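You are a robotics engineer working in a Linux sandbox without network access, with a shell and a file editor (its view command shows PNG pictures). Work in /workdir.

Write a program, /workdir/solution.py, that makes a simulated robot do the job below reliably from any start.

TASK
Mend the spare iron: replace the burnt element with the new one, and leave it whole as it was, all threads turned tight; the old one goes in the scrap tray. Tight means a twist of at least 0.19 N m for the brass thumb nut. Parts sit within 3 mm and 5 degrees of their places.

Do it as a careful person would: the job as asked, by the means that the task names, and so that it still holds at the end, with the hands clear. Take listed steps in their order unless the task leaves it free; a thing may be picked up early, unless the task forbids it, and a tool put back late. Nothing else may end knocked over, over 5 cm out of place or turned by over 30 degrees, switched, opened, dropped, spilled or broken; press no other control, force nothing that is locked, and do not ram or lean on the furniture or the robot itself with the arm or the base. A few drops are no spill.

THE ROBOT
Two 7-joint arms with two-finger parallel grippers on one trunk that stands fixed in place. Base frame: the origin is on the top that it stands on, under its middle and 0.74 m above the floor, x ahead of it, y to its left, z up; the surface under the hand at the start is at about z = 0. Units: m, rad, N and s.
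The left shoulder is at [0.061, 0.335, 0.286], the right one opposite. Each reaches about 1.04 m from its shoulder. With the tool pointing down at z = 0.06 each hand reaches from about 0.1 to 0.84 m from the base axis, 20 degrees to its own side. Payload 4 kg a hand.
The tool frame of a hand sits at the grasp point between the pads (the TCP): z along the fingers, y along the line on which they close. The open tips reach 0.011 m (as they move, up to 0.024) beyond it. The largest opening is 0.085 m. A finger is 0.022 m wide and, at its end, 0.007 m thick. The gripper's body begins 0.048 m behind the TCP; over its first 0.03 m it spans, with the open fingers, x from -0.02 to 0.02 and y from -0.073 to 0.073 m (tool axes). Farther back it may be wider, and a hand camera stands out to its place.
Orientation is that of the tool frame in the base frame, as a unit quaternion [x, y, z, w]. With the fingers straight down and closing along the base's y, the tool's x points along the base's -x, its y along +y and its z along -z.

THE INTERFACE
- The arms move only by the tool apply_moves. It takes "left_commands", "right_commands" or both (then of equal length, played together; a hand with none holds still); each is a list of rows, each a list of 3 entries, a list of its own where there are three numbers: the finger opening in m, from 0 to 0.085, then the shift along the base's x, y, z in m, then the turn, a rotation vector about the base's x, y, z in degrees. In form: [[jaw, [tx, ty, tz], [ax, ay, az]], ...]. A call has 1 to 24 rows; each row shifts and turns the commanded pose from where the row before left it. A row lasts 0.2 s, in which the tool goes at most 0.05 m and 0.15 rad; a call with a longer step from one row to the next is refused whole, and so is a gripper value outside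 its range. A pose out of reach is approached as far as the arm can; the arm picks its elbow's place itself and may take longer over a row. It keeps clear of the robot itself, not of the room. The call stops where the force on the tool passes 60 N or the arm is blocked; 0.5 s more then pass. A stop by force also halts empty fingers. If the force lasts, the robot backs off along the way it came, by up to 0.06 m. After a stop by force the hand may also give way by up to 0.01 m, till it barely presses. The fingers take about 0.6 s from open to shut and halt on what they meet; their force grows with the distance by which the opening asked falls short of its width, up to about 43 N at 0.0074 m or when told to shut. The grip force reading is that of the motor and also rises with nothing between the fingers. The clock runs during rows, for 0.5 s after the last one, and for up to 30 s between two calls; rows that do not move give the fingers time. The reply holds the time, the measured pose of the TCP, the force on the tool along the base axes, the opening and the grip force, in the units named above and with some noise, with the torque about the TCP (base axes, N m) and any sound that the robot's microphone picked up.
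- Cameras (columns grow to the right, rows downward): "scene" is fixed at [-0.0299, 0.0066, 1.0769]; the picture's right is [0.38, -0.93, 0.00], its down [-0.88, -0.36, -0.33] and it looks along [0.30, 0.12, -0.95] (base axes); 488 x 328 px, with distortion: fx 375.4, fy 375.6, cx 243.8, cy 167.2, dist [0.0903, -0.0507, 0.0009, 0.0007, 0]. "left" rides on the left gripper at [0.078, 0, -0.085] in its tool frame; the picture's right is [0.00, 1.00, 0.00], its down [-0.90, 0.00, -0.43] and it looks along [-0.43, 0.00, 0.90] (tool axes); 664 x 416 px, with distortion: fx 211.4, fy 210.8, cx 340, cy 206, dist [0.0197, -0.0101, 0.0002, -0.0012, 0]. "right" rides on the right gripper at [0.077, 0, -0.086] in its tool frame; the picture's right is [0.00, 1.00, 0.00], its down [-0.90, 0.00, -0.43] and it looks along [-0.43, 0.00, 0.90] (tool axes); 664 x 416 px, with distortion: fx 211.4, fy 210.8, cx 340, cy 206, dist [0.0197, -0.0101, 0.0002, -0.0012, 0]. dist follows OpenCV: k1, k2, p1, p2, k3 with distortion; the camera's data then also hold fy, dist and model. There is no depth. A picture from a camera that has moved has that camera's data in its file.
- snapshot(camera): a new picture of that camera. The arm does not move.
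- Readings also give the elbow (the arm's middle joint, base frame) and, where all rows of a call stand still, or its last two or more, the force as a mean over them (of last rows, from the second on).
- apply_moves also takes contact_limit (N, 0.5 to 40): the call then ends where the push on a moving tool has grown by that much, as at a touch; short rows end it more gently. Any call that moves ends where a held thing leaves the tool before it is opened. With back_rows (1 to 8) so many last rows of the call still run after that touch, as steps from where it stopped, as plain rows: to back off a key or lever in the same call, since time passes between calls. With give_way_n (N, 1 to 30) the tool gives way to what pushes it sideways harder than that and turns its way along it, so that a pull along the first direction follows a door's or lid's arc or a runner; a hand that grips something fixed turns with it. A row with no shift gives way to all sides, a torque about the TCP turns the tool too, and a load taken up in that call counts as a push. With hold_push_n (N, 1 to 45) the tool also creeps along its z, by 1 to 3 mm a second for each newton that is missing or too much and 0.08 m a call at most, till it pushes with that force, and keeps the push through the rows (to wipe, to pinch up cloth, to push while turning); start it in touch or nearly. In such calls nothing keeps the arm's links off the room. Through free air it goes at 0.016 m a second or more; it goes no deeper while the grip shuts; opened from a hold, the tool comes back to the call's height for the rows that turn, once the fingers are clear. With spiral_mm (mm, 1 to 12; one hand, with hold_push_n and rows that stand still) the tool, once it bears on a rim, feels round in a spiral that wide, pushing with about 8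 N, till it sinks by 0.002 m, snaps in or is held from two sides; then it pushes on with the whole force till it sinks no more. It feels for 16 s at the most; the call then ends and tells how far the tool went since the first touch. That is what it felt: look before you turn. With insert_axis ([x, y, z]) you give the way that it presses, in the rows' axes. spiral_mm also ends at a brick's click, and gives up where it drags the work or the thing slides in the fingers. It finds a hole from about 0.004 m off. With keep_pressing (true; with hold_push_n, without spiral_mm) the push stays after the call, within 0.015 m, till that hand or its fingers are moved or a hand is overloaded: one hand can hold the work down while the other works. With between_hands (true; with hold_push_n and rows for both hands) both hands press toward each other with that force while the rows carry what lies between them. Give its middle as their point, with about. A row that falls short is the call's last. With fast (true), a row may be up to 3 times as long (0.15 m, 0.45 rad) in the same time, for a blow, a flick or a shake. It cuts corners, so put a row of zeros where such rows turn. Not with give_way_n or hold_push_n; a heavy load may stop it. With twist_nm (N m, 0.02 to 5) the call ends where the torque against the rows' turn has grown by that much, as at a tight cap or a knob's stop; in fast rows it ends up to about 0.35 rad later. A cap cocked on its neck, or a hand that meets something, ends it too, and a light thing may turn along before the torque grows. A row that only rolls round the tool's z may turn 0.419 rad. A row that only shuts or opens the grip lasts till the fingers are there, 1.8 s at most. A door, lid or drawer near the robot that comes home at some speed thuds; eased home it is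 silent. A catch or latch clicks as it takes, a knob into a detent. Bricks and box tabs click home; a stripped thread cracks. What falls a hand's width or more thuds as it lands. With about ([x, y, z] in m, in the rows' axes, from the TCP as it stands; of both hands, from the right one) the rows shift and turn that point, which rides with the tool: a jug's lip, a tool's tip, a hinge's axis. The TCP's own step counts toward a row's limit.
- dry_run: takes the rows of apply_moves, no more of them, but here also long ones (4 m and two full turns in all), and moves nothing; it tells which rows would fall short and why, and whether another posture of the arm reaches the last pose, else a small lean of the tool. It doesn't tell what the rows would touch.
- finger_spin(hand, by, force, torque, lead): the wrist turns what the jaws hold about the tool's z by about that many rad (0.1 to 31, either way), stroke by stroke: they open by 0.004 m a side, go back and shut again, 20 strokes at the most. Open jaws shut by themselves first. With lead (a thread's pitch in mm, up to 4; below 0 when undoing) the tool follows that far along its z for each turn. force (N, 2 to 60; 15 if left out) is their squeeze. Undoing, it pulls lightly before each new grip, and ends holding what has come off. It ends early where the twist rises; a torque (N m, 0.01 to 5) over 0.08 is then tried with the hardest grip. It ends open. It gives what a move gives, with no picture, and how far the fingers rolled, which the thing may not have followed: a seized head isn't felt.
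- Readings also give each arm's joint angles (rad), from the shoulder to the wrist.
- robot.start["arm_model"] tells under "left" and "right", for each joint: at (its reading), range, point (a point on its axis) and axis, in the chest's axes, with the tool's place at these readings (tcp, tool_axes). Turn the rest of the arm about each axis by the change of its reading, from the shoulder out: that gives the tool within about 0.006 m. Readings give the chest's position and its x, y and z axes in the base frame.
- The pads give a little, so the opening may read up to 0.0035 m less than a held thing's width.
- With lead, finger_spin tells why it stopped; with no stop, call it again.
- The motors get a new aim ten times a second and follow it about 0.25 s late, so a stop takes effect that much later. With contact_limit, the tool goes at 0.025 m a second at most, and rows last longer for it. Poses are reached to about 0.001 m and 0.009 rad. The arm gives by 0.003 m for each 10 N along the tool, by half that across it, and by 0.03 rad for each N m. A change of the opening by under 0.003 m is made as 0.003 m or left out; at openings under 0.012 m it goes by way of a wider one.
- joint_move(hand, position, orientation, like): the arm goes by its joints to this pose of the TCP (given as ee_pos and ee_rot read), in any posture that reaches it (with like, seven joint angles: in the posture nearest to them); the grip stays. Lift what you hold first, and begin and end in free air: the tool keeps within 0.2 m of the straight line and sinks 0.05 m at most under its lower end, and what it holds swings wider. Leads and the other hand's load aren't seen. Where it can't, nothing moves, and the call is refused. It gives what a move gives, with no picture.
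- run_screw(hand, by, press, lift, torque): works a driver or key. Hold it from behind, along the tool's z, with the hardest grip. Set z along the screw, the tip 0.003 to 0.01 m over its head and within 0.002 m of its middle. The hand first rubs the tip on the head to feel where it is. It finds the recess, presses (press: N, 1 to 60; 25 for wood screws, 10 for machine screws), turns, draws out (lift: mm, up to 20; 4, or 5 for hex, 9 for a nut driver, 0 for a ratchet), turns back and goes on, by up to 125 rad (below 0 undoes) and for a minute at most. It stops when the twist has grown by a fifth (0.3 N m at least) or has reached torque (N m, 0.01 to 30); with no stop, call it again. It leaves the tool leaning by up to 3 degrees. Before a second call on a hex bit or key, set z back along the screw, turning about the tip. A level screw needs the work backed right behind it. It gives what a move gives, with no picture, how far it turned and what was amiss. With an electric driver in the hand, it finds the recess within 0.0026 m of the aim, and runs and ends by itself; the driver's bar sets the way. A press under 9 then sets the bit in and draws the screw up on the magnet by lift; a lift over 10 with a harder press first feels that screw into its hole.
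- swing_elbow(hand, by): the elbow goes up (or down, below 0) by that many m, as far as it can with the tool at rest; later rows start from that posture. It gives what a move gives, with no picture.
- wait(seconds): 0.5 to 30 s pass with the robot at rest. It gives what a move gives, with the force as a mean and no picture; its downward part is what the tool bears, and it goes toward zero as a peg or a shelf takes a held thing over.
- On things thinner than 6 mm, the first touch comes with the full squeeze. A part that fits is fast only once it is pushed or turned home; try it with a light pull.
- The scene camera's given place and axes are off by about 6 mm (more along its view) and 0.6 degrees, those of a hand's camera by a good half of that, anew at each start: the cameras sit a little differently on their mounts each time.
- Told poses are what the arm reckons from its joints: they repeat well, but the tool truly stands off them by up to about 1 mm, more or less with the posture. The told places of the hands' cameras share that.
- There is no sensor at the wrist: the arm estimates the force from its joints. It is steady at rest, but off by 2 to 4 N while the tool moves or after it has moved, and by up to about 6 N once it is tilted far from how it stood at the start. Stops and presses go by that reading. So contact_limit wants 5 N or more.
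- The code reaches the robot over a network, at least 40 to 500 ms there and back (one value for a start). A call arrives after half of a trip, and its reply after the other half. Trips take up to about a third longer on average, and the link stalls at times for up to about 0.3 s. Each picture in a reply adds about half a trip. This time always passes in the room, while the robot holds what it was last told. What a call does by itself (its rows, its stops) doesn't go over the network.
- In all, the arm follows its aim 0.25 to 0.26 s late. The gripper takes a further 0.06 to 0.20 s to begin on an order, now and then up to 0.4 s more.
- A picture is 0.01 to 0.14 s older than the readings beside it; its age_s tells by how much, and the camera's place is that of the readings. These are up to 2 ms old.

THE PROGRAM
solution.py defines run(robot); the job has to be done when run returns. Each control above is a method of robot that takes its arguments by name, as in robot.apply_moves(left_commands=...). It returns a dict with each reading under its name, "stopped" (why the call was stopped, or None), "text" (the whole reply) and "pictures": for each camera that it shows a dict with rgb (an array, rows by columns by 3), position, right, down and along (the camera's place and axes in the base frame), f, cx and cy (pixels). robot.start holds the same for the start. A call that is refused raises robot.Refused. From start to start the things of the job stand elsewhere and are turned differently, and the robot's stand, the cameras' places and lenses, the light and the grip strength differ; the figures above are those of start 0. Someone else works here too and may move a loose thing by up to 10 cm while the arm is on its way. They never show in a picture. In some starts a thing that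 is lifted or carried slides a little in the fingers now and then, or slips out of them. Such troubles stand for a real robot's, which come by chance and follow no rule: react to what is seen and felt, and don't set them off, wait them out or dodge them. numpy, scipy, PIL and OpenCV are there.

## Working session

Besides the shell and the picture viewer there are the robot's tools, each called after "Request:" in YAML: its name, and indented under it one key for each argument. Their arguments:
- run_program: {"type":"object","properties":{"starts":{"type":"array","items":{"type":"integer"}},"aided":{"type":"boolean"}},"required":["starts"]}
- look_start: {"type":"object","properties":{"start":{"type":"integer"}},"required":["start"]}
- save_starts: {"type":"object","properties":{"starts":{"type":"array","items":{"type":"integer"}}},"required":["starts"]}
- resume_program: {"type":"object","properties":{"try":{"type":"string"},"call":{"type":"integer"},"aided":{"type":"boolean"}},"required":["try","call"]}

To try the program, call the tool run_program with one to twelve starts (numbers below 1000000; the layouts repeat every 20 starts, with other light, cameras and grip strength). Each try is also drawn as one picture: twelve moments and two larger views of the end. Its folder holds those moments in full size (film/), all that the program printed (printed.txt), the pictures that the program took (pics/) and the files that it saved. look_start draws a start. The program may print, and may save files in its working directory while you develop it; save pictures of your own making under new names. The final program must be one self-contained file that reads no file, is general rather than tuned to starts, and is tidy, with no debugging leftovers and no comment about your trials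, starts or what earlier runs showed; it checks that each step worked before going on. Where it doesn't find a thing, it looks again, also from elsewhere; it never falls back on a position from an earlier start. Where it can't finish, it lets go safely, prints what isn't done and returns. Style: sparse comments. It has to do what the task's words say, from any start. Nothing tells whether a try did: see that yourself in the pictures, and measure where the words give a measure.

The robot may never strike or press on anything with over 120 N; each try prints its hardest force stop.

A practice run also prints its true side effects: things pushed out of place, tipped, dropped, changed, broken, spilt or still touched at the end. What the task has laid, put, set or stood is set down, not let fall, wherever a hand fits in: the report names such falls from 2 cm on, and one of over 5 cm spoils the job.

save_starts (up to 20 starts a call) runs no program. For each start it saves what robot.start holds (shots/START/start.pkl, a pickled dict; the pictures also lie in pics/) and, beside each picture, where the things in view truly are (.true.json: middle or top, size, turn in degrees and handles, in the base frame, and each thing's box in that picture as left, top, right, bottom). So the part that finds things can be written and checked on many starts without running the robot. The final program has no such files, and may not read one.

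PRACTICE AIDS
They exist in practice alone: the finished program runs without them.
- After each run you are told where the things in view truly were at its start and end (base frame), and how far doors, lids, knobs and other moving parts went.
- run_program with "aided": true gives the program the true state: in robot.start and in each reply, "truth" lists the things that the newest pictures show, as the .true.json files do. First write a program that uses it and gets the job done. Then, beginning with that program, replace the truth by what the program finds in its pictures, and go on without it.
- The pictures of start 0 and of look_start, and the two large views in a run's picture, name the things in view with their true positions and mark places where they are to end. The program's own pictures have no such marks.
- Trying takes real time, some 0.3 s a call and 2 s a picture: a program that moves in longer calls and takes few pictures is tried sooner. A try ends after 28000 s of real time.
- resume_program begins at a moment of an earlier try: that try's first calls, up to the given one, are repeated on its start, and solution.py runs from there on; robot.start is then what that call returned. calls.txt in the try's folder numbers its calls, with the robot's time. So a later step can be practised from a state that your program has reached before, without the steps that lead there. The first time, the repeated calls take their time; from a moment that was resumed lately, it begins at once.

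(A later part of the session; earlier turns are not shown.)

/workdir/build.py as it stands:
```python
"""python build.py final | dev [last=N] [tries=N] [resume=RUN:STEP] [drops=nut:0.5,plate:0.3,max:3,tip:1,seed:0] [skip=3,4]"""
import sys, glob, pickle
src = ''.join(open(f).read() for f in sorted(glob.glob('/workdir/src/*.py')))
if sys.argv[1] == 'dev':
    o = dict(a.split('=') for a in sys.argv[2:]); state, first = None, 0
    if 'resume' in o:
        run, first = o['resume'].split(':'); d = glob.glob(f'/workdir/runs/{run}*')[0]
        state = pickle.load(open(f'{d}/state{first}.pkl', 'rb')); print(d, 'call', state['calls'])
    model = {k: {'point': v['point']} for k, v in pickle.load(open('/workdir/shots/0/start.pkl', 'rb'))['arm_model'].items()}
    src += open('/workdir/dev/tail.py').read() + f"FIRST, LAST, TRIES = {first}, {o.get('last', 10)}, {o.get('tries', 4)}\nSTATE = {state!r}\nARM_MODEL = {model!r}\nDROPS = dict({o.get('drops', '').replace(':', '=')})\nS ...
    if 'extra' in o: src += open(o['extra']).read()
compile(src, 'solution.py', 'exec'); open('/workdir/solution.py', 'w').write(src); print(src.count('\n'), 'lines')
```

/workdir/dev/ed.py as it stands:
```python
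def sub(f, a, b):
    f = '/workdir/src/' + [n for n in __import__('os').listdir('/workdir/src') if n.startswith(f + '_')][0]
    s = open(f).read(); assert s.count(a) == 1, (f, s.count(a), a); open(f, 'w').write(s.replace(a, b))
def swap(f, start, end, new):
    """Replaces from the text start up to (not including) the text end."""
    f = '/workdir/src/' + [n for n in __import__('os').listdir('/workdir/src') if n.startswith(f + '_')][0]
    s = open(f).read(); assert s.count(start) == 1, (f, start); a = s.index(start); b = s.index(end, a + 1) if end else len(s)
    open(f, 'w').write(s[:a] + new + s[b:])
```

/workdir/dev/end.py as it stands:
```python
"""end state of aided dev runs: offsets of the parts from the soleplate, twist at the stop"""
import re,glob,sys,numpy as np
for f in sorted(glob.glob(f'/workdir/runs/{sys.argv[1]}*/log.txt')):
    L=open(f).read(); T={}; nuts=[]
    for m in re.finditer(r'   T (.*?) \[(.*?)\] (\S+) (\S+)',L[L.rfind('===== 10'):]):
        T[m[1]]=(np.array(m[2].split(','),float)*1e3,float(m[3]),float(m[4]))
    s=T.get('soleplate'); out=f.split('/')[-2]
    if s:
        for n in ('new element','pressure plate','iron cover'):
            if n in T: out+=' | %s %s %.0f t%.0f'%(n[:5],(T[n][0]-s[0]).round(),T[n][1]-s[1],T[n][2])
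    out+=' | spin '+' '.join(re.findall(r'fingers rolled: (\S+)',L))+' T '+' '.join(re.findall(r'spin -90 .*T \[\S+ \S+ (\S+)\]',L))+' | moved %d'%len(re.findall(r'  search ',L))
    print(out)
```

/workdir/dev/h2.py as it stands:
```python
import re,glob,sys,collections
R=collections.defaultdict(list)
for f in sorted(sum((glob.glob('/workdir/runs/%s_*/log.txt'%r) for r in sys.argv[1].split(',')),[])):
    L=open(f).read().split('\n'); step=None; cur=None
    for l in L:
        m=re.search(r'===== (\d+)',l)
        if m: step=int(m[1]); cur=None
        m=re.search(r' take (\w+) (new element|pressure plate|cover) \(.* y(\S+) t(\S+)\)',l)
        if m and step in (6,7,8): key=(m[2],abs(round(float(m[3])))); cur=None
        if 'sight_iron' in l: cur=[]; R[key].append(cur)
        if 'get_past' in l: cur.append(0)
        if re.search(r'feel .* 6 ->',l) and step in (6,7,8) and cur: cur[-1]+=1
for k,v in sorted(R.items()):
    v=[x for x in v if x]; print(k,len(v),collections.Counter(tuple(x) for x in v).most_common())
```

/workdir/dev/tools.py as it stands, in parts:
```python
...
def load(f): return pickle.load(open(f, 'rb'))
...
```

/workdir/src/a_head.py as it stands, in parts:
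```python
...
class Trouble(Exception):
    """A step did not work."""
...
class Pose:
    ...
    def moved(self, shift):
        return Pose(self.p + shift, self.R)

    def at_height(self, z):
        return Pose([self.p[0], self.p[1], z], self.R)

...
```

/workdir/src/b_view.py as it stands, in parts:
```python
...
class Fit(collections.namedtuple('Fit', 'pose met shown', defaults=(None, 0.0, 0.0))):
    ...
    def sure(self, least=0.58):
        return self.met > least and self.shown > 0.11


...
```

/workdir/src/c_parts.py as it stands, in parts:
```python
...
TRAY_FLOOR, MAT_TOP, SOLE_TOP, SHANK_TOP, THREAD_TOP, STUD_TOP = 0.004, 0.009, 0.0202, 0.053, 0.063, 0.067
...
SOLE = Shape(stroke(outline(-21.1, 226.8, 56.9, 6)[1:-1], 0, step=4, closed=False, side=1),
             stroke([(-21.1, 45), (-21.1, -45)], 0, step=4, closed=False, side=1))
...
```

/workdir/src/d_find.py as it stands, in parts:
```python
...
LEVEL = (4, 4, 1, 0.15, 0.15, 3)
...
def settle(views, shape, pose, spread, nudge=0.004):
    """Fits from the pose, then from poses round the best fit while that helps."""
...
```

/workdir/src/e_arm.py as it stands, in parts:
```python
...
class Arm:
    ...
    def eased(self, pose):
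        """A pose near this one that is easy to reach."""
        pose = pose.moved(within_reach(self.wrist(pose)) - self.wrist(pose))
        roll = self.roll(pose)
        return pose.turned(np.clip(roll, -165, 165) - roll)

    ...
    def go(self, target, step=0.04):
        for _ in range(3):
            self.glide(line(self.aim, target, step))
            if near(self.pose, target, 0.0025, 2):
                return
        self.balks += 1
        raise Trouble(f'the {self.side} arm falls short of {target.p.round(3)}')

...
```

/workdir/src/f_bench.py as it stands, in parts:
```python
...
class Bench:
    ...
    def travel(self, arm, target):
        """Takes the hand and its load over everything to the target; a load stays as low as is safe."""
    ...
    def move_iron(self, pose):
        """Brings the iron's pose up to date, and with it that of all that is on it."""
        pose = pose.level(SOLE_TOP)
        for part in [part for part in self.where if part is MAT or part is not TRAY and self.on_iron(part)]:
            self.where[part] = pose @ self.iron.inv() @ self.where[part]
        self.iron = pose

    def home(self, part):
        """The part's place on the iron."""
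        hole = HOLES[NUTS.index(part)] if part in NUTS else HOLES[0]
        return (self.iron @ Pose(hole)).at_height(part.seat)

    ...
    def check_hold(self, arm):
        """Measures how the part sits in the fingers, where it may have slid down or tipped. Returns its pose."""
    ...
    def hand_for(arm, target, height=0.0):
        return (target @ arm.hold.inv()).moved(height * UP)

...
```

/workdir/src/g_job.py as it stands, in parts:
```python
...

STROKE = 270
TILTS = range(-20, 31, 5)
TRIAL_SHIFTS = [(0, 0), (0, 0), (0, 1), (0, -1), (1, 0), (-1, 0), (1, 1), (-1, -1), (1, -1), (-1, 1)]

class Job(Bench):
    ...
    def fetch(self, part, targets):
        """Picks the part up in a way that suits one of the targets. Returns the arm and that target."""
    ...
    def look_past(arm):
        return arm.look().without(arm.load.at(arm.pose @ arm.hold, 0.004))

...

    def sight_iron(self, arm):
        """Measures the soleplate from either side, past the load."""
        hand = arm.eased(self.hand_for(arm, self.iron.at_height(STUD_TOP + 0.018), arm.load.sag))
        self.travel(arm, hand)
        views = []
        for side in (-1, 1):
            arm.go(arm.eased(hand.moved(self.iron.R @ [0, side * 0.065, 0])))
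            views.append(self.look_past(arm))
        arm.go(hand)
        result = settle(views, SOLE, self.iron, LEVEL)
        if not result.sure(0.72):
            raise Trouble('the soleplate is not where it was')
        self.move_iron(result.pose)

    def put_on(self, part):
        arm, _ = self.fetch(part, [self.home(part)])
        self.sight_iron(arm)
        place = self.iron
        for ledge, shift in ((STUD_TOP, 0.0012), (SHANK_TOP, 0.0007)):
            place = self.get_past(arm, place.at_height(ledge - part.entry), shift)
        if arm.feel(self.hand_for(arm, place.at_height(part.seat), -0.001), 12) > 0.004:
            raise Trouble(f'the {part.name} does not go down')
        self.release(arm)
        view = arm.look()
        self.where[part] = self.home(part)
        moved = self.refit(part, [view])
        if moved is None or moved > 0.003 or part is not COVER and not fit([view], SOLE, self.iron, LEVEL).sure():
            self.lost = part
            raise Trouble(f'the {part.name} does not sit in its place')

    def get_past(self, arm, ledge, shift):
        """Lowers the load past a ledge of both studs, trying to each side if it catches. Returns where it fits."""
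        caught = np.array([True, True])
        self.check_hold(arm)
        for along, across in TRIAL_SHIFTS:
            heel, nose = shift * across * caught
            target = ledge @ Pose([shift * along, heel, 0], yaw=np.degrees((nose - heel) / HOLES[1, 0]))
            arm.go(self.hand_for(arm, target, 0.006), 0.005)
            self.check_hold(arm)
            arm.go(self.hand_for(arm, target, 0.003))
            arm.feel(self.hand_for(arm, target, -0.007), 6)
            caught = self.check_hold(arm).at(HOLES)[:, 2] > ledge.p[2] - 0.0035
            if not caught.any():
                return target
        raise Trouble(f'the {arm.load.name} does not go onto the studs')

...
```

Request:
run_program:
  starts: [221,222,224,228,230,233,235,236,237,238,231,220]
  aided: true

```text
start 221: the program ran to its end; ended at 927 s after 520 calls; force stops 0; side effects: none; picture: runs/036_start221/film.png
truly, at the start (base frame, m): new element middle [0.312, -0.454, 0.012], turned -21.0 degrees; iron cover middle [0.28, -0.128, 0.072], turned -90.0 degrees; brass thumb nut middle [0.28, -0.027, 0.064], turned -90.0 degrees; brass thumb nut middle [0.28, -0.208, 0.064], turned -90.0 degrees; scrap tray top [0.295, 0.229, 0.004], turned -107.0 degrees; iron leaflet middle [0.63, -0.148, 0.133], turned -91.0 degrees; soleplate middle [0.28, -0.128, 0.038], turned -90.0 degrees; rubber service mat middle [0.28, -0.13, 0.005], turned -90.0 degrees; scrap tray middle [0.295, 0.229, 0.014], turned -107.0 degrees
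truly, at the end (base frame, m): iron cover middle [0.278, -0.131, 0.072], turned -89.0 degrees; brass thumb nut middle [0.278, -0.029, 0.064], turned -147.0 degrees; brass thumb nut middle [0.279, -0.21, 0.064], turned -141.0 degrees; burnt element middle [0.295, 0.228, 0.016], turned 72.0 degrees; rubber service mat middle [0.279, -0.131, 0.005], turned -90.0 degrees; soleplate middle [0.279, -0.131, 0.038], turned -90.0 degrees; striped t-shirt middle [0.218, -0.861, 0.032], its own corners (two of the hem, then the upper outer ends) [[0.139, -0.865, 0.001], [0.211, -0.857, 0.001], [0.268, -0.959, 0.001], [0.164, -0.784, 0.001]], the middle of its top edge [0.302, -0.883, 0.005], 20% lying open; iron leaflet middle [0.63, -0.148, 0.133], turned -91.0 degrees
step 10 ok t 924.1 calls 518
The iron is mended.

start 222: the program ran to its end; ended at 979 s after 559 calls; force stops 0; side effects: none; picture: runs/036_start222/film.png
truly, at the start (base frame, m): new element middle [0.224, -0.479, 0.012], turned -148.0 degrees; iron cover middle [0.23, -0.128, 0.072], turned -90.0 degrees; brass thumb nut middle [0.23, -0.027, 0.064], turned -90.0 degrees; brass thumb nut middle [0.23, -0.208, 0.064], turned -90.0 degrees; scrap tray top [0.266, 0.213, 0.004], turned -104.0 degrees; iron leaflet middle [0.574, -0.162, 0.133], turned -90.0 degrees; soleplate middle [0.23, -0.128, 0.038], turned -90.0 degrees; rubber service mat middle [0.23, -0.13, 0.005], turned -90.0 degrees
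truly, at the end (base frame, m): iron cover middle [0.228, -0.127, 0.072], turned -90.0 degrees; brass thumb nut middle [0.229, -0.025, 0.064], turned -142.0 degrees; brass thumb nut middle [0.229, -0.206, 0.064], turned -149.0 degrees; burnt element middle [0.267, 0.215, 0.016], turned -104.0 degrees; rubber service mat middle [0.23, -0.129, 0.005], turned -90.0 degrees; soleplate middle [0.229, -0.126, 0.038], turned -90.0 degrees; striped t-shirt middle [0.168, -0.861, 0.032], its own corners (two of the hem, then the upper outer ends) [[0.089, -0.865, 0.001], [0.161, -0.857, 0.001], [0.218, -0.959, 0.001], [0.114, -0.784, 0.001]], the middle of its top edge [0.252, -0.883, 0.005], 20% lying open; iron leaflet middle [0.574, -0.162, 0.133], turned -90.0 degrees
Trying to fit the cover: the right arm was stopped: it fell short.
step 10 ok t 977.1 calls 557
The iron is mended.

start 224: the program ran to its end; ended at 980 s after 512 calls; force stops 0; side effects: none; picture: runs/036_start224/film.png
truly, at the start (base frame, m): new element middle [0.352, -0.299, 0.012], turned -27.0 degrees; iron cover middle [0.28, 0.072, 0.072], turned -90.0 degrees; brass thumb nut middle [0.28, 0.173, 0.064], turned -90.0 degrees; brass thumb nut middle [0.28, -0.008, 0.064], turned -90.0 degrees; scrap tray top [0.252, 0.43, 0.004], turned -76.0 degrees; soleplate middle [0.28, 0.072, 0.038], turned -90.0 degrees; iron leaflet middle [0.622, 0.043, 0.133], turned -90.0 degrees; rubber service mat middle [0.28, 0.07, 0.005], turned -90.0 degrees; scrap tray middle [0.252, 0.43, 0.014], turned -76.0 degrees
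truly, at the end (base frame, m): iron cover middle [0.28, 0.073, 0.072], turned -90.0 degrees; brass thumb nut middle [0.28, 0.174, 0.064], turned 100.0 degrees; brass thumb nut middle [0.279, -0.007, 0.064], turned 117.0 degrees; burnt element middle [0.252, 0.432, 0.016], turned 104.0 degrees; scrap tray top [0.252, 0.43, 0.004], turned -76.0 degrees; rubber service mat middle [0.28, 0.07, 0.005], turned -90.0 degrees; soleplate middle [0.28, 0.072, 0.038], turned -90.0 degrees; scrap tray middle [0.252, 0.43, 0.014], turned -76.0 degrees; iron leaflet middle [0.622, 0.043, 0.133], turned -90.0 degrees
step 10 ok t 977.6 calls 510
The iron is mended.

start 228: the program ran to its end; ended at 948 s after 572 calls; force stops 0; side effects: none; picture: runs/036_start228/film.png
truly, at the start (base frame, m): new element middle [0.273, -0.459, 0.012], turned -43.0 degrees; iron cover middle [0.23, -0.128, 0.072], turned -90.0 degrees; brass thumb nut middle [0.23, -0.027, 0.064], turned -90.0 degrees; brass thumb nut middle [0.23, -0.208, 0.064], turned -90.0 degrees; scrap tray top [0.233, 0.227, 0.004], turned -85.0 degrees; iron leaflet middle [0.574, -0.13, 0.133], turned -90.0 degrees; soleplate middle [0.23, -0.128, 0.038], turned -90.0 degrees; rubber service mat middle [0.23, -0.13, 0.005], turned -90.0 degrees; scrap tray middle [0.233, 0.227, 0.014], turned -85.0 degrees
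truly, at the end (base frame, m): iron cover middle [0.232, -0.13, 0.072], turned -90.0 degrees; brass thumb nut middle [0.232, -0.028, 0.064], turned -139.0 degrees; brass thumb nut middle [0.232, -0.209, 0.064], turned -146.0 degrees; burnt element middle [0.233, 0.225, 0.016], turned -85.0 degrees; scrap tray top [0.233, 0.227, 0.004], turned -85.0 degrees; rubber service mat middle [0.231, -0.13, 0.005], turned -90.0 degrees; soleplate middle [0.232, -0.129, 0.038], turned -90.0 degrees; striped t-shirt middle [0.168, -0.861, 0.032], its own corners (two of the hem, then the upper outer ends) [[0.089, -0.865, 0.001], [0.161, -0.857, 0.001], [0.218, -0.959, 0.001], [0.114, -0.784, 0.001]], the middle of its top edge [0.252, -0.883, 0.005], 20% lying open; iron leaflet middle [0.574, -0.13, 0.133], turned -90.0 degrees
Trying to fit the cover: the right arm was stopped: it fell short.
step 10 ok t 945.4 calls 570
The iron is mended.

start 230: the program ran to its end; ended at 927 s after 502 calls; force stops 0; side effects: none; picture: runs/036_start230/film.png
truly, at the start (base frame, m): new element middle [0.255, -0.323, 0.012], turned -143.0 degrees; iron cover middle [0.28, -0.028, 0.072], turned -90.0 degrees; brass thumb nut middle [0.28, 0.073, 0.064], turned -90.0 degrees; brass thumb nut middle [0.28, -0.108, 0.064], turned -90.0 degrees; scrap tray top [0.269, 0.325, 0.004], turned -96.0 degrees; iron leaflet middle [0.626, -0.024, 0.133], turned -89.0 degrees; rubber service mat middle [0.28, -0.03, 0.005], turned -90.0 degrees; soleplate middle [0.28, -0.028, 0.038], turned -90.0 degrees; scrap tray middle [0.269, 0.325, 0.014], turned -96.0 degrees
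truly, at the end (base frame, m): iron cover middle [0.278, -0.026, 0.072], turned -91.0 degrees; brass thumb nut middle [0.279, 0.076, 0.064], turned -139.0 degrees; brass thumb nut middle [0.277, -0.105, 0.064], turned -136.0 degrees; burnt element middle [0.27, 0.328, 0.016], turned 84.0 degrees; rubber service mat middle [0.28, -0.029, 0.005], turned -90.0 degrees; soleplate middle [0.278, -0.026, 0.038], turned -91.0 degrees; striped t-shirt middle [0.218, -0.761, 0.032], its own corners (two of the hem, then the upper outer ends) [[0.139, -0.765, 0.001], [0.211, -0.757, 0.001], [0.267, -0.859, 0.001], [0.163, -0.684, 0.001]], the middle of its top edge [0.302, -0.783, 0.005], 20% lying open; iron leaflet middle [0.626, -0.024, 0.133], turned -89.0 degrees
step 10 ok t 924.7 calls 500
The iron is mended.

start 233: the program ran to its end; ended at 894 s after 520 calls; force stops 0; side effects: none; picture: runs/036_start233/film.png
truly, at the start (base frame, m): new element middle [0.309, -0.385, 0.012], turned -94.0 degrees; iron cover middle [0.28, -0.028, 0.072], turned -90.0 degrees; brass thumb nut middle [0.28, 0.073, 0.064], turned -90.0 degrees; brass thumb nut middle [0.28, -0.108, 0.064], turned -90.0 degrees; scrap tray top [0.309, 0.318, 0.004], turned -102.0 degrees; iron leaflet middle [0.626, 0.02, 0.133], turned -91.0 degrees; soleplate middle [0.28, -0.028, 0.038], turned -90.0 degrees; scrap tray middle [0.309, 0.318, 0.014], turned -102.0 degrees; rubber service mat middle [0.28, -0.03, 0.005], turned -90.0 degrees
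truly, at the end (base frame, m): iron cover middle [0.281, -0.027, 0.072], turned -90.0 degrees; brass thumb nut middle [0.281, 0.075, 0.064], turned -160.0 degrees; brass thumb nut middle [0.28, -0.106, 0.064], turned -152.0 degrees; burnt element middle [0.309, 0.318, 0.016], turned -103.0 degrees; scrap tray top [0.309, 0.318, 0.004], turned -102.0 degrees; rubber service mat middle [0.28, -0.029, 0.005], turned -90.0 degrees; soleplate middle [0.28, -0.026, 0.038], turned -90.0 degrees; striped t-shirt middle [0.218, -0.761, 0.032], its own corners (two of the hem, then the upper outer ends) [[0.139, -0.765, 0.001], [0.211, -0.757, 0.001], [0.268, -0.859, 0.001], [0.164, -0.684, 0.001]], the middle of its top edge [0.302, -0.783, 0.005], 20% lying open; iron leaflet middle [0.626, 0.02, 0.133], turned -91.0 degrees
step 10 ok t 892.0 calls 518
The iron is mended.

start 235: the program ran to its end; ended at 932 s after 513 calls; force stops 0; side effects: none; picture: runs/036_start235/film.png
truly, at the start (base frame, m): new element middle [0.3, -0.294, 0.012], turned -26.0 degrees; iron cover middle [0.28, -0.028, 0.072], turned -90.0 degrees; brass thumb nut middle [0.28, 0.073, 0.064], turned -90.0 degrees; brass thumb nut middle [0.28, -0.108, 0.064], turned -90.0 degrees; scrap tray top [0.318, 0.307, 0.004], turned -105.0 degrees; iron leaflet middle [0.62, -0.03, 0.133], turned -90.0 degrees; soleplate middle [0.28, -0.028, 0.038], turned -90.0 degrees; scrap tray middle [0.318, 0.307, 0.014], turned -105.0 degrees; rubber service mat middle [0.28, -0.03, 0.005], turned -90.0 degrees
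truly, at the end (base frame, m): iron cover middle [0.28, -0.022, 0.072], turned -89.0 degrees; brass thumb nut middle [0.28, 0.079, 0.064], turned -169.0 degrees; brass thumb nut middle [0.282, -0.102, 0.064], turned -171.0 degrees; burnt element middle [0.319, 0.306, 0.016], turned -105.0 degrees; scrap tray top [0.318, 0.307, 0.004], turned -105.0 degrees; rubber service mat middle [0.281, -0.027, 0.005], turned -90.0 degrees; soleplate middle [0.281, -0.022, 0.038], turned -89.0 degrees; striped t-shirt middle [0.218, -0.761, 0.032], its own corners (two of the hem, then the upper outer ends) [[0.139, -0.765, 0.001], [0.211, -0.757, 0.001], [0.268, -0.859, 0.001], [0.164, -0.684, 0.001]], the middle of its top edge [0.302, -0.783, 0.005], 20% lying open; iron leaflet middle [0.62, -0.03, 0.133], turned -90.0 degrees; scrap tray middle [0.318, 0.307, 0.014], turned -105.0 degrees
step 10 ok t 928.9 calls 511
The iron is mended.

start 236: the program ran to its end; ended at 886 s after 530 calls; force stops 0; side effects: none; picture: runs/036_start236/film.png
truly, at the start (base frame, m): new element middle [0.273, -0.253, 0.012], turned 41.0 degrees; iron cover middle [0.28, 0.022, 0.072], turned -90.0 degrees; brass thumb nut middle [0.28, 0.123, 0.064], turned -90.0 degrees; brass thumb nut middle [0.28, -0.058, 0.064], turned -90.0 degrees; scrap tray top [0.315, 0.377, 0.004], turned -105.0 degrees; iron leaflet middle [0.628, 0.04, 0.133], turned -91.0 degrees; rubber service mat middle [0.28, 0.02, 0.005], turned -90.0 degrees; soleplate middle [0.28, 0.022, 0.038], turned -90.0 degrees; scrap tray middle [0.315, 0.377, 0.014], turned -105.0 degrees
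truly, at the end (base frame, m): iron cover middle [0.278, 0.023, 0.072], turned -90.0 degrees; brass thumb nut middle [0.278, 0.125, 0.064], turned -165.0 degrees; brass thumb nut middle [0.278, -0.056, 0.064], turned -137.0 degrees; burnt element middle [0.312, 0.365, 0.016], turned -105.0 degrees; scrap tray top [0.315, 0.377, 0.004], turned -105.0 degrees; rubber service mat middle [0.279, 0.021, 0.005], turned -90.0 degrees; soleplate middle [0.278, 0.023, 0.038], turned -90.0 degrees; striped t-shirt middle [0.218, -0.711, 0.032], its own corners (two of the hem, then the upper outer ends) [[0.139, -0.715, 0.001], [0.211, -0.707, 0.001], [0.268, -0.809, 0.001], [0.164, -0.634, 0.001]], the middle of its top edge [0.302, -0.733, 0.005], 20% lying open; iron leaflet middle [0.628, 0.04, 0.133], turned -91.0 degrees
Trying to fit the pressure plate: the pressure plate slipped.
step 10 ok t 884.1 calls 528
The iron is mended.

start 237: the program ran to its end; ended at 940 s after 517 calls; force stops 0; side effects: none; picture: runs/036_start237/film.png
truly, at the start (base frame, m): new element middle [0.269, -0.318, 0.012], turned 150.0 degrees; iron cover middle [0.28, -0.028, 0.072], turned -90.0 degrees; brass thumb nut middle [0.28, 0.073, 0.064], turned -90.0 degrees; brass thumb nut middle [0.28, -0.108, 0.064], turned -90.0 degrees; scrap tray top [0.3, 0.282, 0.004], turned -83.0 degrees; scrap tray middle [0.3, 0.282, 0.014], turned -83.0 degrees; iron leaflet middle [0.633, -0.059, 0.133], turned -90.0 degrees; soleplate middle [0.28, -0.028, 0.038], turned -90.0 degrees; rubber service mat middle [0.28, -0.03, 0.005], turned -90.0 degrees
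truly, at the end (base frame, m): new element middle [0.277, -0.027, 0.033], turned -90.0 degrees; pressure plate middle [0.277, -0.026, 0.036], turned -90.0 degrees; iron cover middle [0.278, -0.029, 0.072], turned -90.0 degrees; brass thumb nut middle [0.278, 0.072, 0.064], turned -118.0 degrees; brass thumb nut middle [0.278, -0.109, 0.064], turned -135.0 degrees; burnt element middle [0.301, 0.282, 0.016], turned 97.0 degrees; scrap tray top [0.3, 0.282, 0.004], turned -83.0 degrees; rubber service mat middle [0.28, -0.03, 0.005], turned -90.0 degrees; soleplate middle [0.278, -0.03, 0.038], turned -90.0 degrees; iron leaflet middle [0.633, -0.059, 0.133], turned -90.0 degrees; scrap tray middle [0.3, 0.282, 0.014], turned -83.0 degrees
step 10 ok t 937.4 calls 515
The iron is mended.

start 238: the program ran to its end; ended at 1041 s after 543 calls; force stops 0; side effects: none; picture: runs/036_start238/film.png
truly, at the start (base frame, m): new element middle [0.268, -0.281, 0.012], turned -153.0 degrees; iron cover middle [0.28, 0.072, 0.072], turned -90.0 degrees; brass thumb nut middle [0.28, 0.173, 0.064], turned -90.0 degrees; brass thumb nut middle [0.28, -0.008, 0.064], turned -90.0 degrees; scrap tray top [0.264, 0.429, 0.004], turned -80.0 degrees; soleplate middle [0.28, 0.072, 0.038], turned -90.0 degrees; rubber service mat middle [0.28, 0.07, 0.005], turned -90.0 degrees; iron leaflet middle [0.62, 0.077, 0.133], turned -93.0 degrees; scrap tray middle [0.264, 0.429, 0.014], turned -80.0 degrees
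truly, at the end (base frame, m): iron cover middle [0.277, 0.071, 0.072], turned -91.0 degrees; brass thumb nut middle [0.279, 0.173, 0.064], turned 111.0 degrees; brass thumb nut middle [0.277, -0.008, 0.064], turned 116.0 degrees; burnt element middle [0.264, 0.428, 0.016], turned -80.0 degrees; scrap tray top [0.264, 0.429, 0.004], turned -80.0 degrees; rubber service mat middle [0.279, 0.07, 0.005], turned -90.0 degrees; soleplate middle [0.278, 0.072, 0.038], turned -91.0 degrees; scrap tray middle [0.264, 0.429, 0.014], turned -80.0 degrees; iron leaflet middle [0.62, 0.077, 0.133], turned -93.0 degrees
step 10 ok t 1037.9 calls 541
The iron is mended.

start 231: the program ran to its end; ended at 944 s after 522 calls; force stops 0; side effects: none; picture: runs/036_start231/film.png
truly, at the start (base frame, m): new element middle [0.26, -0.255, 0.012], turned -108.0 degrees; iron cover middle [0.23, 0.072, 0.072], turned -90.0 degrees; brass thumb nut middle [0.23, 0.173, 0.064], turned -90.0 degrees; brass thumb nut middle [0.23, -0.008, 0.064], turned -90.0 degrees; scrap tray top [0.277, 0.432, 0.004], turned -74.0 degrees; iron leaflet middle [0.573, 0.081, 0.133], turned -92.0 degrees; soleplate middle [0.23, 0.072, 0.038], turned -90.0 degrees; rubber service mat middle [0.23, 0.07, 0.005], turned -90.0 degrees; scrap tray middle [0.277, 0.432, 0.014], turned -74.0 degrees
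truly, at the end (base frame, m): iron cover middle [0.228, 0.07, 0.072], turned -91.0 degrees; brass thumb nut middle [0.23, 0.172, 0.064], turned 115.0 degrees; brass thumb nut middle [0.227, -0.009, 0.064], turned 168.0 degrees; burnt element middle [0.277, 0.432, 0.016], turned -74.0 degrees; scrap tray top [0.277, 0.432, 0.004], turned -74.0 degrees; rubber service mat middle [0.23, 0.07, 0.005], turned -90.0 degrees; soleplate middle [0.229, 0.071, 0.038], turned -91.0 degrees; scrap tray middle [0.277, 0.432, 0.014], turned -74.0 degrees; iron leaflet middle [0.573, 0.081, 0.133], turned -92.0 degrees
step 10 ok t 942.0 calls 520
The iron is mended.

start 220: the program ran to its end; ended at 974 s after 517 calls; force stops 0; side effects: none; picture: runs/036_start220/film.png
truly, at the start (base frame, m): new element middle [0.344, -0.241, 0.012], turned -9.0 degrees; iron cover middle [0.28, 0.072, 0.072], turned -90.0 degrees; brass thumb nut middle [0.28, 0.173, 0.064], turned -90.0 degrees; brass thumb nut middle [0.28, -0.008, 0.064], turned -90.0 degrees; scrap tray top [0.261, 0.416, 0.004], turned -71.0 degrees; soleplate middle [0.28, 0.072, 0.038], turned -90.0 degrees; rubber service mat middle [0.28, 0.07, 0.005], turned -90.0 degrees; iron leaflet middle [0.615, 0.121, 0.133], turned -92.0 degrees; scrap tray middle [0.261, 0.416, 0.014], turned -71.0 degrees
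truly, at the end (base frame, m): iron cover middle [0.279, 0.069, 0.072], turned -90.0 degrees; brass thumb nut middle [0.28, 0.171, 0.064], turned 113.0 degrees; brass thumb nut middle [0.28, -0.01, 0.064], turned 117.0 degrees; burnt element middle [0.261, 0.419, 0.016], turned 108.0 degrees; scrap tray top [0.261, 0.416, 0.004], turned -71.0 degrees; rubber service mat middle [0.28, 0.069, 0.005], turned -90.0 degrees; soleplate middle [0.28, 0.07, 0.038], turned -90.0 degrees; scrap tray middle [0.261, 0.416, 0.014], turned -71.0 degrees; iron leaflet middle [0.615, 0.121, 0.133], turned -92.0 degrees
step 10 ok t 971.6 calls 515
The iron is mended.
```

```bash
cd /workdir; for s in 222 228; do awk '/===== 8/,/===== 9/' runs/036_start$s/log.txt | grep -v "   T " | sed 's/  */ /g' | cut -c1-170 | head -60; done; python dev/h2.py 036; python dev/end.py 036
```

```text
 294 475.3 ===== 8 fit the cover
 294 475.3 plan cover [(228.8 -26.0 22.0 y-89.93 t0.00)] -> [right (90.3 0.0 93.0 y-0.00 t180.00) (228.8 -26.0 22.0 y-89.93 t0.00) True]
 294 475.3 take right cover (90.3 0.0 93.0 y-0.00 t180.00)
 297 479.6 go (384.5 7.9 143.3 y-90.06 t180.00) err (0.3 -0.1 -0.1 a0.3) F [-0. 1. -0.]
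 298 479.6 look 79 right (384.8 7.8 143.2 y-90.32 t179.89) w 0.0465 F [-0.5 1.3 -0.3]
 298 479.6 settle [v79] cover (383.9 96.7 0.5 y-90.04 t0.01) d [ 1.5 -0.7 0.2] [-0. -0. 0.02] met 0.93 vis 0.70
 299 483.0 feel right (383.8 6.4 93.5 y-90.04 t180.00) -> 0.0000
 300 483.0 look 80 right (384.0 6.4 93.1 y-89.84 t179.84) w 0.0465 F [ 0.6 1.5 -0.3]
 300 483.0 settle [v80] cover (384.1 96.6 0.1 y-90.09 t0.02) d [ 0.1 0.2 -0.4] [-0.02 -0.02 -0.04] met 0.91 vis 0.62
 301 484.9 lift right
 302 486.3 feel right (383.8 6.4 108.4 y-90.00 t179.97) 20 -> 0.0000
 304 487.6 look 81 right (383.7 6.1 133.0 y-89.84 t179.84) w 0.0228 F [ 0.4 0. -4.7]
 304 487.6 sight_iron right
 304 487.6 route right 0.184 0 of 1 rows 6 cost 0.000
 306 490.8 go (199.0 -60.2 184.0 y-89.74 t179.70) err (-0.7 -0.5 -0.5 a0.2) F [-1. 1. -4.]
 307 490.8 look 82 right (198.3 -60.7 183.5 y-89.92 t179.68) w 0.0228 F [-1. 0.8 -4.4]
 308 492.9 go (313.0 -91.4 184.0 y-89.74 t179.70) err (-0.9 0.3 0.6 a0.2) F [-0. 2. -5.]
 309 492.9 look 83 right (312.1 -91.1 184.6 y-89.92 t179.74) w 0.0228 F [-0.4 1.6 -5.4]
 310 494.2 go (248.0 -91.5 184.0 y-89.74 t179.70) err (-0.6 0.1 0.0 a0.2) F [-0. 0. -4.]
 310 494.2 settle [v82 v83] sole (228.7 -25.8 20.4 y-90.01 t0.01) d [-0.2 -0. 0.2] [ 0.01 -0.01 -0.07] met 1.00 vis 0.22
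 310 494.2 get_past right (228.7 -25.8 42.0 y-90.01 t0.00) 0.0012
 311 494.2 look 84 right (247.4 -91.4 184.0 y-89.51 t179.74) w 0.0228 F [-0.3 0.2 -4.5]
 314 499.4 go (228.3 -116.1 141.0 y-89.93 t179.69) err (0.0 1.4 0.2 a0.4) F [ 1. 11. 30.]
 315 499.4 look 85 right (228.3 -114.7 141.2 y-90.08 t179.74) w 0.0223 F [ 1.1 11. 29.9]
 316 500.7 TROUBLE the right arm was stopped: it fell short
 316 500.7 free_hands 
 318 503.6 look 86 right (225.1 -127.1 173.0 y-90.42 t176.69) w 0.0265 F [ 0.2 -0.8 -3. ]
 318 503.6 give_up_load right
 318 503.6 free_spot right (223.9 -35.9 1.3 y-90.33 t1.52) -> (378.9 -35.9 1.3 y-90.33 t1.52)
 319 505.8 route right 0.178 0 of 1 rows 5 cost 0.000
 321 509.4 go (380.1 -127.1 147.1 y-90.42 t176.69) err (-0.2 -0.5 -0.8 a0.4) F [-1. 0. -4.]
 322 513.0 feel right (380.1 -127.1 87.1 y-90.42 t176.69) -> 0.0000
 322 513.0 release right
 327 522.0 !! joint_move {'hand': 'right'} 
 328 522.8 search cover
 328 522.8 look_round [ 0.3777 -0.1381 0. ] 0.2000
 331 527.6 look 87 right (377.7 -137.7 200.4 y93.32 t179.84) w 0.0851 F [-0.2 -1.5 0.3]
 333 532.0 look 88 right (377.6 -137.7 200.4 y-151.76 t179.74) w 0.0851 F [ 0.4 -0.3 -1. ]
 335 537.9 !! swing_elbow {'hand': 'right', 'by': 0.016867690751459885} 
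 336 537.9 look 89 right (377.7 -138.1 200.3 y-36.62 t179.84) w 0.0851 F [ 0.5 -0.6 -0.7]
 336 537.9 settle [v88] cover (388.2 -31.7 -0.2 y-94.70 t0.01) d [-3.5 -2.4 -0.2] [ 0. -0.01 1.3 ] met 0.87 vis 0.61
 336 537.9 pick_out cover [v87 v88 v89] -> True
 336 537.9 settle [v87 v88 v89] cover (388.2 -31.6 -0.1 y-94.83 t0.19) d [0. 0. 0.] [-0. 0.02 -0.01] met 0.89 vis 0.63
 336 537.9 settle [v87 v88 v89] cover (388.1 -31.6 -0.1 y-94.82 t0.03) d [-0.1 -0.1 0.1] [ 0.01 0.03 -0.12] met 0.89 vis 0.63
 336 537.9 make_out cover [v87 v88 v89] -> True
 336 537.9 plan cover [(228.7 -25.8 22.0 y-90.01 t0.00)] -> [left (90.3 0.0 93.0 y-0.00 t180.00) (228.7 -25.8 22.0 y-90.01 t0.00) True]
 336 537.9 take left cover (90.3 0.0 93.0 y-0.00 t180.00)
 339 552.2 route left 0.180 174 of 175 rows 37 cost 0.000
 342 563.4 go (380.5 -121.6 142.9 y-94.82 t180.00) err (-0.0 0.1 -0.4 a0.3) F [ 0. -1. -2.]
 343 563.4 look 90 left (380.5 -121.5 142.5 y-95.11 t179.89) w 0.0465 F [ 0.5 -1.1 -2. ]
 343 563.4 settle [v90] cover (388.3 -30.4 0.7 y-94.70 t0.03) d [-1.2 0.1 0.8] [-0.01 -0.02 0.12] met 0.93 vis 0.71
 344 566.7 feel left (381.0 -120.4 93.8 y-94.70 t180.00) -> 0.0000
 345 566.7 look 91 left (380.3 -120.8 93.3 y-95.11 t179.89) w 0.0465 F [ 0.5 -0.1 -2.6]
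 345 566.7 settle [v91] cover (388.7 -30.4 0.2 y-94.70 t0.03) d [-0.1 0.3 -0.5] [-0.01 -0.02 0. ] met 0.94 vis 0.62
 346 568.1 lift left
 347 569.5 feel left (380.8 -120.5 108.7 y-94.78 t179.98) 20 -> 0.0000
 349 570.7 look 92 left (380.8 -121.1 132.5 y-95.11 t179.89) w 0.0228 F [-0.2 -2.1 -5.8]
 349 570.7 sight_iron left
 349 570.7 route left 0.184 0 of 1 rows 6 cost 0.000
 351 573.9 go (163.6 -117.4 183.7 y-92.01 t179.61) err (0.8 -0.1 0.4 a0.2) F [ 0. -2. -4.]
 316 477.6 ===== 8 fit the cover
 316 477.6 plan cover [(231.5 -27.9 22.0 y-89.75 t0.00)] -> [right (90.3 0.0 93.0 y-0.00 t180.00) (231.5 -27.9 22.0 y-89.75 t0.00) True]
 316 477.6 take right cover (90.3 0.0 93.0 y-0.00 t180.00)
 319 481.7 go (390.0 7.1 143.4 y-89.86 t180.00) err (0.1 -0.0 0.1 a0.2) F [-0. 2. 1.]
 320 481.7 look 85 right (390.1 7.1 143.5 y-90.00 t179.89) w 0.0465 F [-0.3 1.5 0.7]
 320 481.7 settle [v85] cover (390.4 98.0 -0.2 y-90.05 t0.04) d [-0.6 0.7 -0.5] [-0. 0.04 -0.19] met 0.95 vis 0.71
 321 485.0 feel right (390.3 7.7 92.8 y-90.05 t180.00) -> 0.0000
 322 485.0 look 86 right (390.3 7.9 93.0 y-90.00 t179.89) w 0.0465 F [-1. 0.5 0.4]
 322 485.0 settle [v86] cover (390.4 98.3 -0.5 y-90.03 t0.02) d [-0.2 0. -0.3] [-0. 0.02 0.02] met 0.93 vis 0.63
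 323 486.7 lift right
 324 488.1 feel right (390.3 7.8 107.8 y-90.04 t179.98) 20 -> 0.0000
 326 489.4 look 87 right (390.3 7.4 133.7 y-90.00 t180.00) w 0.0228 F [ 0.7 1.7 -4.1]
 326 489.4 sight_iron right
 326 489.4 route right 0.185 0 of 1 rows 6 cost 0.000
 328 492.4 go (201.7 -62.9 184.3 y-89.85 t179.85) err (-0.2 0.7 -0.1 a0.4) F [ 0. 1. -3.]
 329 492.4 look 88 right (201.5 -62.2 184.2 y-89.60 t179.89) w 0.0228 F [ 0.4 1.4 -3.4]
 330 493.8 go (314.9 -94.3 184.3 y-89.85 t179.85) err (0.4 -0.3 -0.1 a0.2) F [ 0. 2. -4.]
 331 493.8 look 89 right (315.3 -94.6 184.2 y-90.00 t179.84) w 0.0228 F [ 0.3 1.5 -4. ]
 332 494.9 go (249.9 -94.5 184.3 y-89.85 t179.85) err (-0.3 -0.3 -0.5 a0.2) F [ 0. 2. -3.]
 332 494.9 settle [v88 v89] sole (231.4 -28.5 20.4 y-89.72 t0.01) d [ 0.6 -0.1 0.2] [ 0.01 -0.01 0.03] met 1.00 vis 0.22
 332 494.9 get_past right (231.4 -28.5 42.0 y-89.72 t0.00) 0.0012
 333 494.9 look 90 right (249.6 -94.8 183.8 y-89.92 t179.84) w 0.0228 F [ 0.3 1.6 -2.9]
 336 499.7 go (231.1 -118.7 141.2 y-89.80 t179.83) err (-0.2 1.0 -0.2 a0.2) F [ 2. 12. 32.]
 337 499.7 look 91 right (230.9 -117.7 141.0 y-89.60 t179.84) w 0.0223 F [ 2.3 12. 31.5]
 338 500.9 TROUBLE the right arm was stopped: it fell short
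 338 500.9 free_hands 
 340 503.0 look 92 right (225.8 -130.7 173.2 y-89.62 t176.87) w 0.0223 F [ 0.5 1.3 -3.5]
 340 503.0 give_up_load right
 340 503.0 free_spot right (224.6 -39.9 1.3 y-89.48 t1.72) -> (379.6 -39.9 1.3 y-89.48 t1.72)
 341 505.2 route right 0.179 0 of 1 rows 5 cost 0.000
 343 508.3 go (380.8 -130.7 148.6 y-89.62 t176.87) err (0.2 0.2 -0.5 a0.2) F [-1. 1. -3.]
 344 511.8 feel right (380.8 -130.7 88.6 y-89.62 t176.87) -> 0.0000
 344 511.8 release right
 349 520.2 !! joint_move {'hand': 'right'} 
 350 521.0 search cover
 350 521.0 look_round [ 0.3802 -0.1414 0. ] 0.2000
 353 525.3 look 93 right (379.9 -141.4 199.5 y102.09 t179.51) w 0.0851 F [-0.3 0. 0.5]
 355 529.5 look 94 right (381.2 -141.5 199.3 y-142.44 t179.74) w 0.0851 F [1.1 1.2 0.2]
 357 535.3 !! swing_elbow {'hand': 'right', 'by': 0.018606368736034384} 
 358 535.3 look 95 right (380.2 -141.5 200.0 y-27.88 t180.00) w 0.0851 F [0.7 0.4 0.9]
 358 535.3 settle [v94] cover (383.4 -32.3 -0.7 y-90.96 t0.01) d [-5.5 -6. -0.7] [-0. 0.01 1.04] met 0.88 vis 0.71
 358 535.3 settle [v93] cover (393.1 -202.9 0.1 y95.50 t0.00) d [-1.3 3.3 0.1] [-0. 0. -0.5] met 0.39 vis 0.73
 358 535.3 settle [v93] cover (399.9 -201.2 7.2 y100.98 t2.83) d [-0.3 -3.6 7.2] [-2.29 1.67 4.95] met 0.45 vis 0.66
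 358 535.3 settle [v94] cover (650.8 -380.6 -0.2 y152.26 t0.00) d [ 0.7 -4.7 -0.2] [ 0. -0. 0.26] met 0.59 vis 0.20
 358 535.3 settle [v94] cover (653.6 -389.2 1.4 y151.72 t1.29) d [-5.8 1.6 1.4] [ 0.49 1.2 -0.27] met 0.59 vis 0.19
 358 535.3 settle [v95] cover (354.1 -203.3 -0.2 y70.95 t0.00) d [ 2.6 -5.9 -0.2] [ 0. -0. 2.95] met 0.43 vis 0.59
 358 535.3 settle [v95] cover (351.7 -205.2 0.6 y67.85 t5.04) d [-0. -4.5 0.6] [ 1.48 4.81 -0.09] met 0.49 vis 0.58
 358 535.3 settle [v94] cover (-108.4 10.8 -0.3 y-1.79 t0.03) d [12.6 -6. -0.3] [0. 0.03 2.21] met 0.57 vis 0.14
 358 535.3 settle [v94] cover (-111.4 11.7 0.3 y-1.38 t2.34) d [ 9.6 -5.3 0.3] [2.13 0.97 2.64] met 0.61 vis 0.13
 358 535.3 pick_out cover [v93 v94 v95] -> True
 358 535.3 settle [v93 v94 v95] cover (383.8 -32.1 -0.8 y-91.08 t0.38) d [-0. 0. -0.] [-0. 0.03 -0.01] met 0.94 vis 0.63
 358 535.3 settle [v93 v94 v95] cover (383.6 -32.1 -0.6 y-91.06 t0.02) d [-0.2 0.2 0.1] [ 0.02 0.01 -0.1 ] met 0.93 vis 0.64
 358 535.3 make_out cover [v93 v94 v95] -> True
 358 535.3 plan cover [(231.4 -28.5 22.0 y-89.72 t0.00)] -> [left (90.3 0.0 93.0 y-0.00 t180.00) (231.4 -28.5 22.0 y-89.72 t0.00) True]
 358 535.3 take left cover (90.3 0.0 93.0 y-0.00 t180.00)
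 361 550.6 route left 0.180 297 of 300 rows 44 cost 0.023
 364 561.4 go (382.1 -122.4 142.3 y-91.08 t180.00) err (0.2 -0.5 0.6 a0.2) F [-0. 2. 0.]
 365 561.4 look 96 left (382.3 -122.9 142.9 y-90.97 t179.84) w 0.0465 F [-0.1 1.6 0.5]
 365 561.4 settle [v96] cover (382.7 -32.4 0.2 y-90.85 t0.03) d [ 0.3 -1.1 0.8] [0.01 0.02 0.23] met 0.94 vis 0.70
 366 564.7 feel left (381.4 -122.7 93.1 y-90.85 t180.00) -> 0.0000
('cover', 0) 14 [((1, 1), 9), ((0,), 2), ((2, 1), 2), ((3, 1), 1)]
('new element', 180) 12 [((1, 1), 11), ((1, 4), 1)]
('pressure plate', 0) 12 [((1, 1), 10), ((1, 2), 1), ((1, 7), 1)]
036_start220 | new e [ 0.  1. -5.] 0 t0 | iron  [-1. -1. 34.] 0 t0 | spin 0.035 0.017 T 0.15 0.26 | moved 0
036_start221 | new e [ 0.  3. -5.] 0 t0 | iron  [-1.  0. 34.] 1 t0 | spin 0.017 0.035 T 0.31 0.42 | moved 0
036_start222 | new e [ 0.  3. -5.] 0 t0 | press [ 0.  2. -2.] 0 t0 | iron  [-1. -1. 34.] 0 t0 | spin 0.262 0.279 T 0.02 0.3 | moved 1
036_start224 | new e [-1.  3. -5.] 0 t0 | iron  [ 0.  1. 34.] 0 t0 | spin 0.995 0.0 0.0 T -0.08 0.29 0.34 | moved 0
036_start228 | new e [ 0.  1. -5.] 0 t0 | press [ 0.  3. -2.] 0 t0 | iron  [ 0. -1. 34.] 0 t0 | spin 0.262 0.192 T 0.21 0.27 | moved 1
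036_start230 | new e [ 1.  3. -5.] 1 t0 | press [ 0.  3. -2.] 0 t0 | iron  [ 0.  0. 34.] 0 t0 | spin 0.017 0.035 T 0.33 0.23 | moved 0
036_start231 | new e [ 0.  3. -5.] 0 t0 | iron  [-1. -1. 34.] 0 t0 | spin 0.279 0.175 T 0.05 0.25 | moved 0
036_start233 | new e [ 0.  1. -5.] 0 t0 | iron  [ 1. -1. 34.] 0 t0 | spin 0.017 0.995 0.0 T 0.24 -0.12 0.04 | moved 0
036_start235 | new e [-1.  2. -5.] -1 t0 | iron  [-1.  0. 34.] 0 t0 | spin 0.017 0.349 T 0.06 0.24 | moved 0
036_start236 | new e [ 0.  2. -5.] 0 t0 | iron  [ 0.  0. 34.] 0 t0 | spin 0.017 0.0 T 0.16 0.2 | moved 2
036_start237 | new e [-1.  3. -5.] 0 t0 | press [-1.  4. -2.] 0 t0 | iron  [ 0.  1. 34.] 0 t0 | spin 0.0 0.995 0.995 0.017 T 0.16 -0.2 -0.05 0.22 | moved 0
036_start238 | new e [ 0.  1. -5.] 0 t0 | iron  [-1. -1. 34.] 0 t0 | spin 0.0 0.0 T 0.34 0.13 | moved 0
```

```bash
cd /workdir; cat > dev/e4.py <<'E'
import sys; sys.path.insert(0,'dev')
from ed import *
swap('g', "    def sight_iron(self, arm):", "        place = self.iron\n", '''    def sight_iron(self, arm):
        """Measures the soleplate from either side, past the load, which ends up over it."""
        hand = self.hand_for(arm, self.iron.at_height(OVER_STUDS), arm.load.sag)
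        self.travel(arm, arm.eased(hand))
        views = []
        for side in (-1, 1):
            arm.go(arm.eased(hand.moved(self.iron.R @ [0, side * 0.065, 0])))
            views.append(self.look_past(arm))
        result = settle(views, SOLE, self.iron, LEVEL)
        if not result.sure(0.72):
            raise Trouble('the soleplate is not where it was')
        self.move_iron(result.pose)
        arm.go(arm.eased(hand))
        self.check_hold(arm)
        arm.go(self.hand_for(arm, self.iron.at_height(OVER_STUDS)))

    def put_on(self, part):
        arm, _ = self.fetch(part, [self.home(part)])
        self.sight_iron(arm)
''')
sub('g', """        caught = np.array([True, True])
        self.check_hold(arm)
""", """        caught = np.array([True, True])
""")
sub('g', "STROKE = 270\n", "STROKE = 270\nOVER_STUDS = STUD_TOP + 0.018\n")
E
python dev/e4.py; awk '/===== 7/,/===== 8/' runs/036_start228/log.txt | grep -v "   T \|!! apply" | sed 's/  */ /g' | cut -c1-150 | head -80
```

```text
 283 443.3 ===== 7 fit the pressure plate
 283 443.3 plan pressure plate [(231.1 -27.8 23.2 y-89.85 t0.00)] -> [right (88.0 0.0 36.0 y-0.00 t180.00) (231.1 -27.8 23.2 y-89.85 t0.00) True]
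 283 443.3 take right pressure plate (88.0 0.0 36.0 y-0.00 t180.00)
 287 452.7 go (376.6 -250.0 86.5 y-89.55 t180.00) err (-1.1 0.2 -0.1 a0.3) F [-0. 1. 0.]
 288 452.7 look 73 right (375.5 -249.8 86.4 y-89.51 t179.74) w 0.0340 F [-0.5 1.2 0.4]
 288 452.7 settle [v73] pressure plate (376.3 -161.3 -0.3 y-89.66 t0.08) d [-0.7 0.5 -0.7] [-0. 0.08 -0.1 ] met 0.95 vis 0.68
 289 456.0 feel right (376.9 -249.3 35.6 y-89.66 t180.00) -> 0.0000
 290 456.0 look 74 right (376.8 -250.0 36.5 y-89.51 t179.74) w 0.0340 F [0. 1. 1.1]
 290 456.0 settle [v74] pressure plate (376.6 -161.6 -0.6 y-89.67 t0.05) d [ 0.3 0.2 -0.2] [ 0.01 0.05 -0.01] met 0.90 vis 0.67
 291 457.2 lift right
 292 458.6 feel right (376.9 -249.4 50.8 y-89.63 t179.95) 20 -> 0.0000
 294 459.9 look 75 right (376.2 -249.8 76.5 y-89.51 t179.84) w 0.0129 F [-0.3 0.6 -3.8]
 294 459.9 sight_iron right
 294 459.9 route right 0.127 0 of 1 rows 7 cost 0.000
 296 463.3 go (179.7 -87.5 127.3 y-89.98 t179.90) err (0.1 -0.0 -0.2 a0.2) F [ 1. 1. -3.]
 297 463.3 look 76 right (179.8 -87.5 127.1 y-90.16 t179.84) w 0.0129 F [ 1.3 0.8 -3. ]
 298 464.7 go (295.6 -115.6 127.3 y-89.98 t179.90) err (0.2 -0.3 0.4 a0.1) F [-0. 2. -3.]
 299 464.7 look 77 right (295.8 -115.9 127.7 y-90.00 t179.89) w 0.0129 F [-0.2 1.5 -2.6]
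 300 465.7 go (230.6 -115.7 127.3 y-89.98 t179.90) err (-0.2 -0.3 0.1 a0.1) F [ 0. 2. -3.]
 300 465.7 settle [v76 v77] sole (231.5 -27.9 20.0 y-89.75 t0.02) d [ 0.2 0.4 -0.2] [ 0. -0.02 0.11] met 1.00 vis 0.37
 300 465.7 get_past right (231.5 -27.9 67.0 y-89.75 t0.00) 0.0012
 301 465.7 look 78 right (230.4 -116.0 127.4 y-90.00 t179.89) w 0.0129 F [ 0.4 1.6 -2.6]
 302 467.2 go (231.3 -115.7 109.5 y-89.80 t179.85) err (0.0 -0.2 -0.2 a0.2) F [-0. 0. -3.]
 303 467.2 look 79 right (231.3 -115.9 109.3 y-90.00 t179.89) w 0.0129 F [-0.4 0.4 -2.9]
 304 468.3 go (231.0 -116.2 107.0 y-89.83 t179.88) err (0.5 0.1 0.2 a0.2) F [-0. 1. -3.]
 305 469.4 feel right (231.0 -116.2 97.0 y-89.83 t179.88) 6 -> 0.0000
 306 469.4 look 80 right (231.4 -116.1 96.9 y-90.00 t179.89) w 0.0129 F [ 0.1 1.3 -3.1]
 306 469.4 get_past right (231.5 -27.9 53.0 y-89.75 t0.00) 0.0007
 307 469.4 look 81 right (231.4 -116.1 96.9 y-90.00 t179.89) w 0.0129 F [ 0.1 1.3 -3.1]
 308 470.4 go (231.2 -115.7 95.8 y-89.81 t179.97) err (0.4 -0.2 -0.0 a0.3) F [ 0. 0. -3.]
 309 470.4 look 82 right (231.6 -115.9 95.8 y-90.00 t179.84) w 0.0129 F [ 0.2 0. -3.4]
 310 471.7 go (231.3 -116.4 92.8 y-89.82 t179.91) err (0.3 -0.2 -0.0 a0.3) F [ 0. 2. -4.]
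 311 472.8 feel right (231.3 -116.4 82.8 y-89.82 t179.91) 6 -> 0.0000
 312 472.8 look 83 right (231.0 -116.5 82.8 y-89.51 t179.84) w 0.0129 F [ 0. 1.6 -4. ]
 313 475.1 feel right (230.9 -116.4 58.9 y-89.90 t179.96) 12 -> 0.0000
 313 475.1 release right
 316 477.6 look 84 right (230.7 -116.5 109.4 y-89.84 t179.89) w 0.0265 F [-1.3 0.6 0.3]
 316 477.6 settle [v84] pressure plate (231.3 -27.3 23.4 y-89.72 t0.02) d [-0.7 -0.1 0.2] [-0. -0.02 0.02] met 0.89 vis 0.66
 316 477.6 ===== 8 fit the cover
```

```bash
cd /workdir; python build.py dev tries=7
```

```text
1910 lines
```

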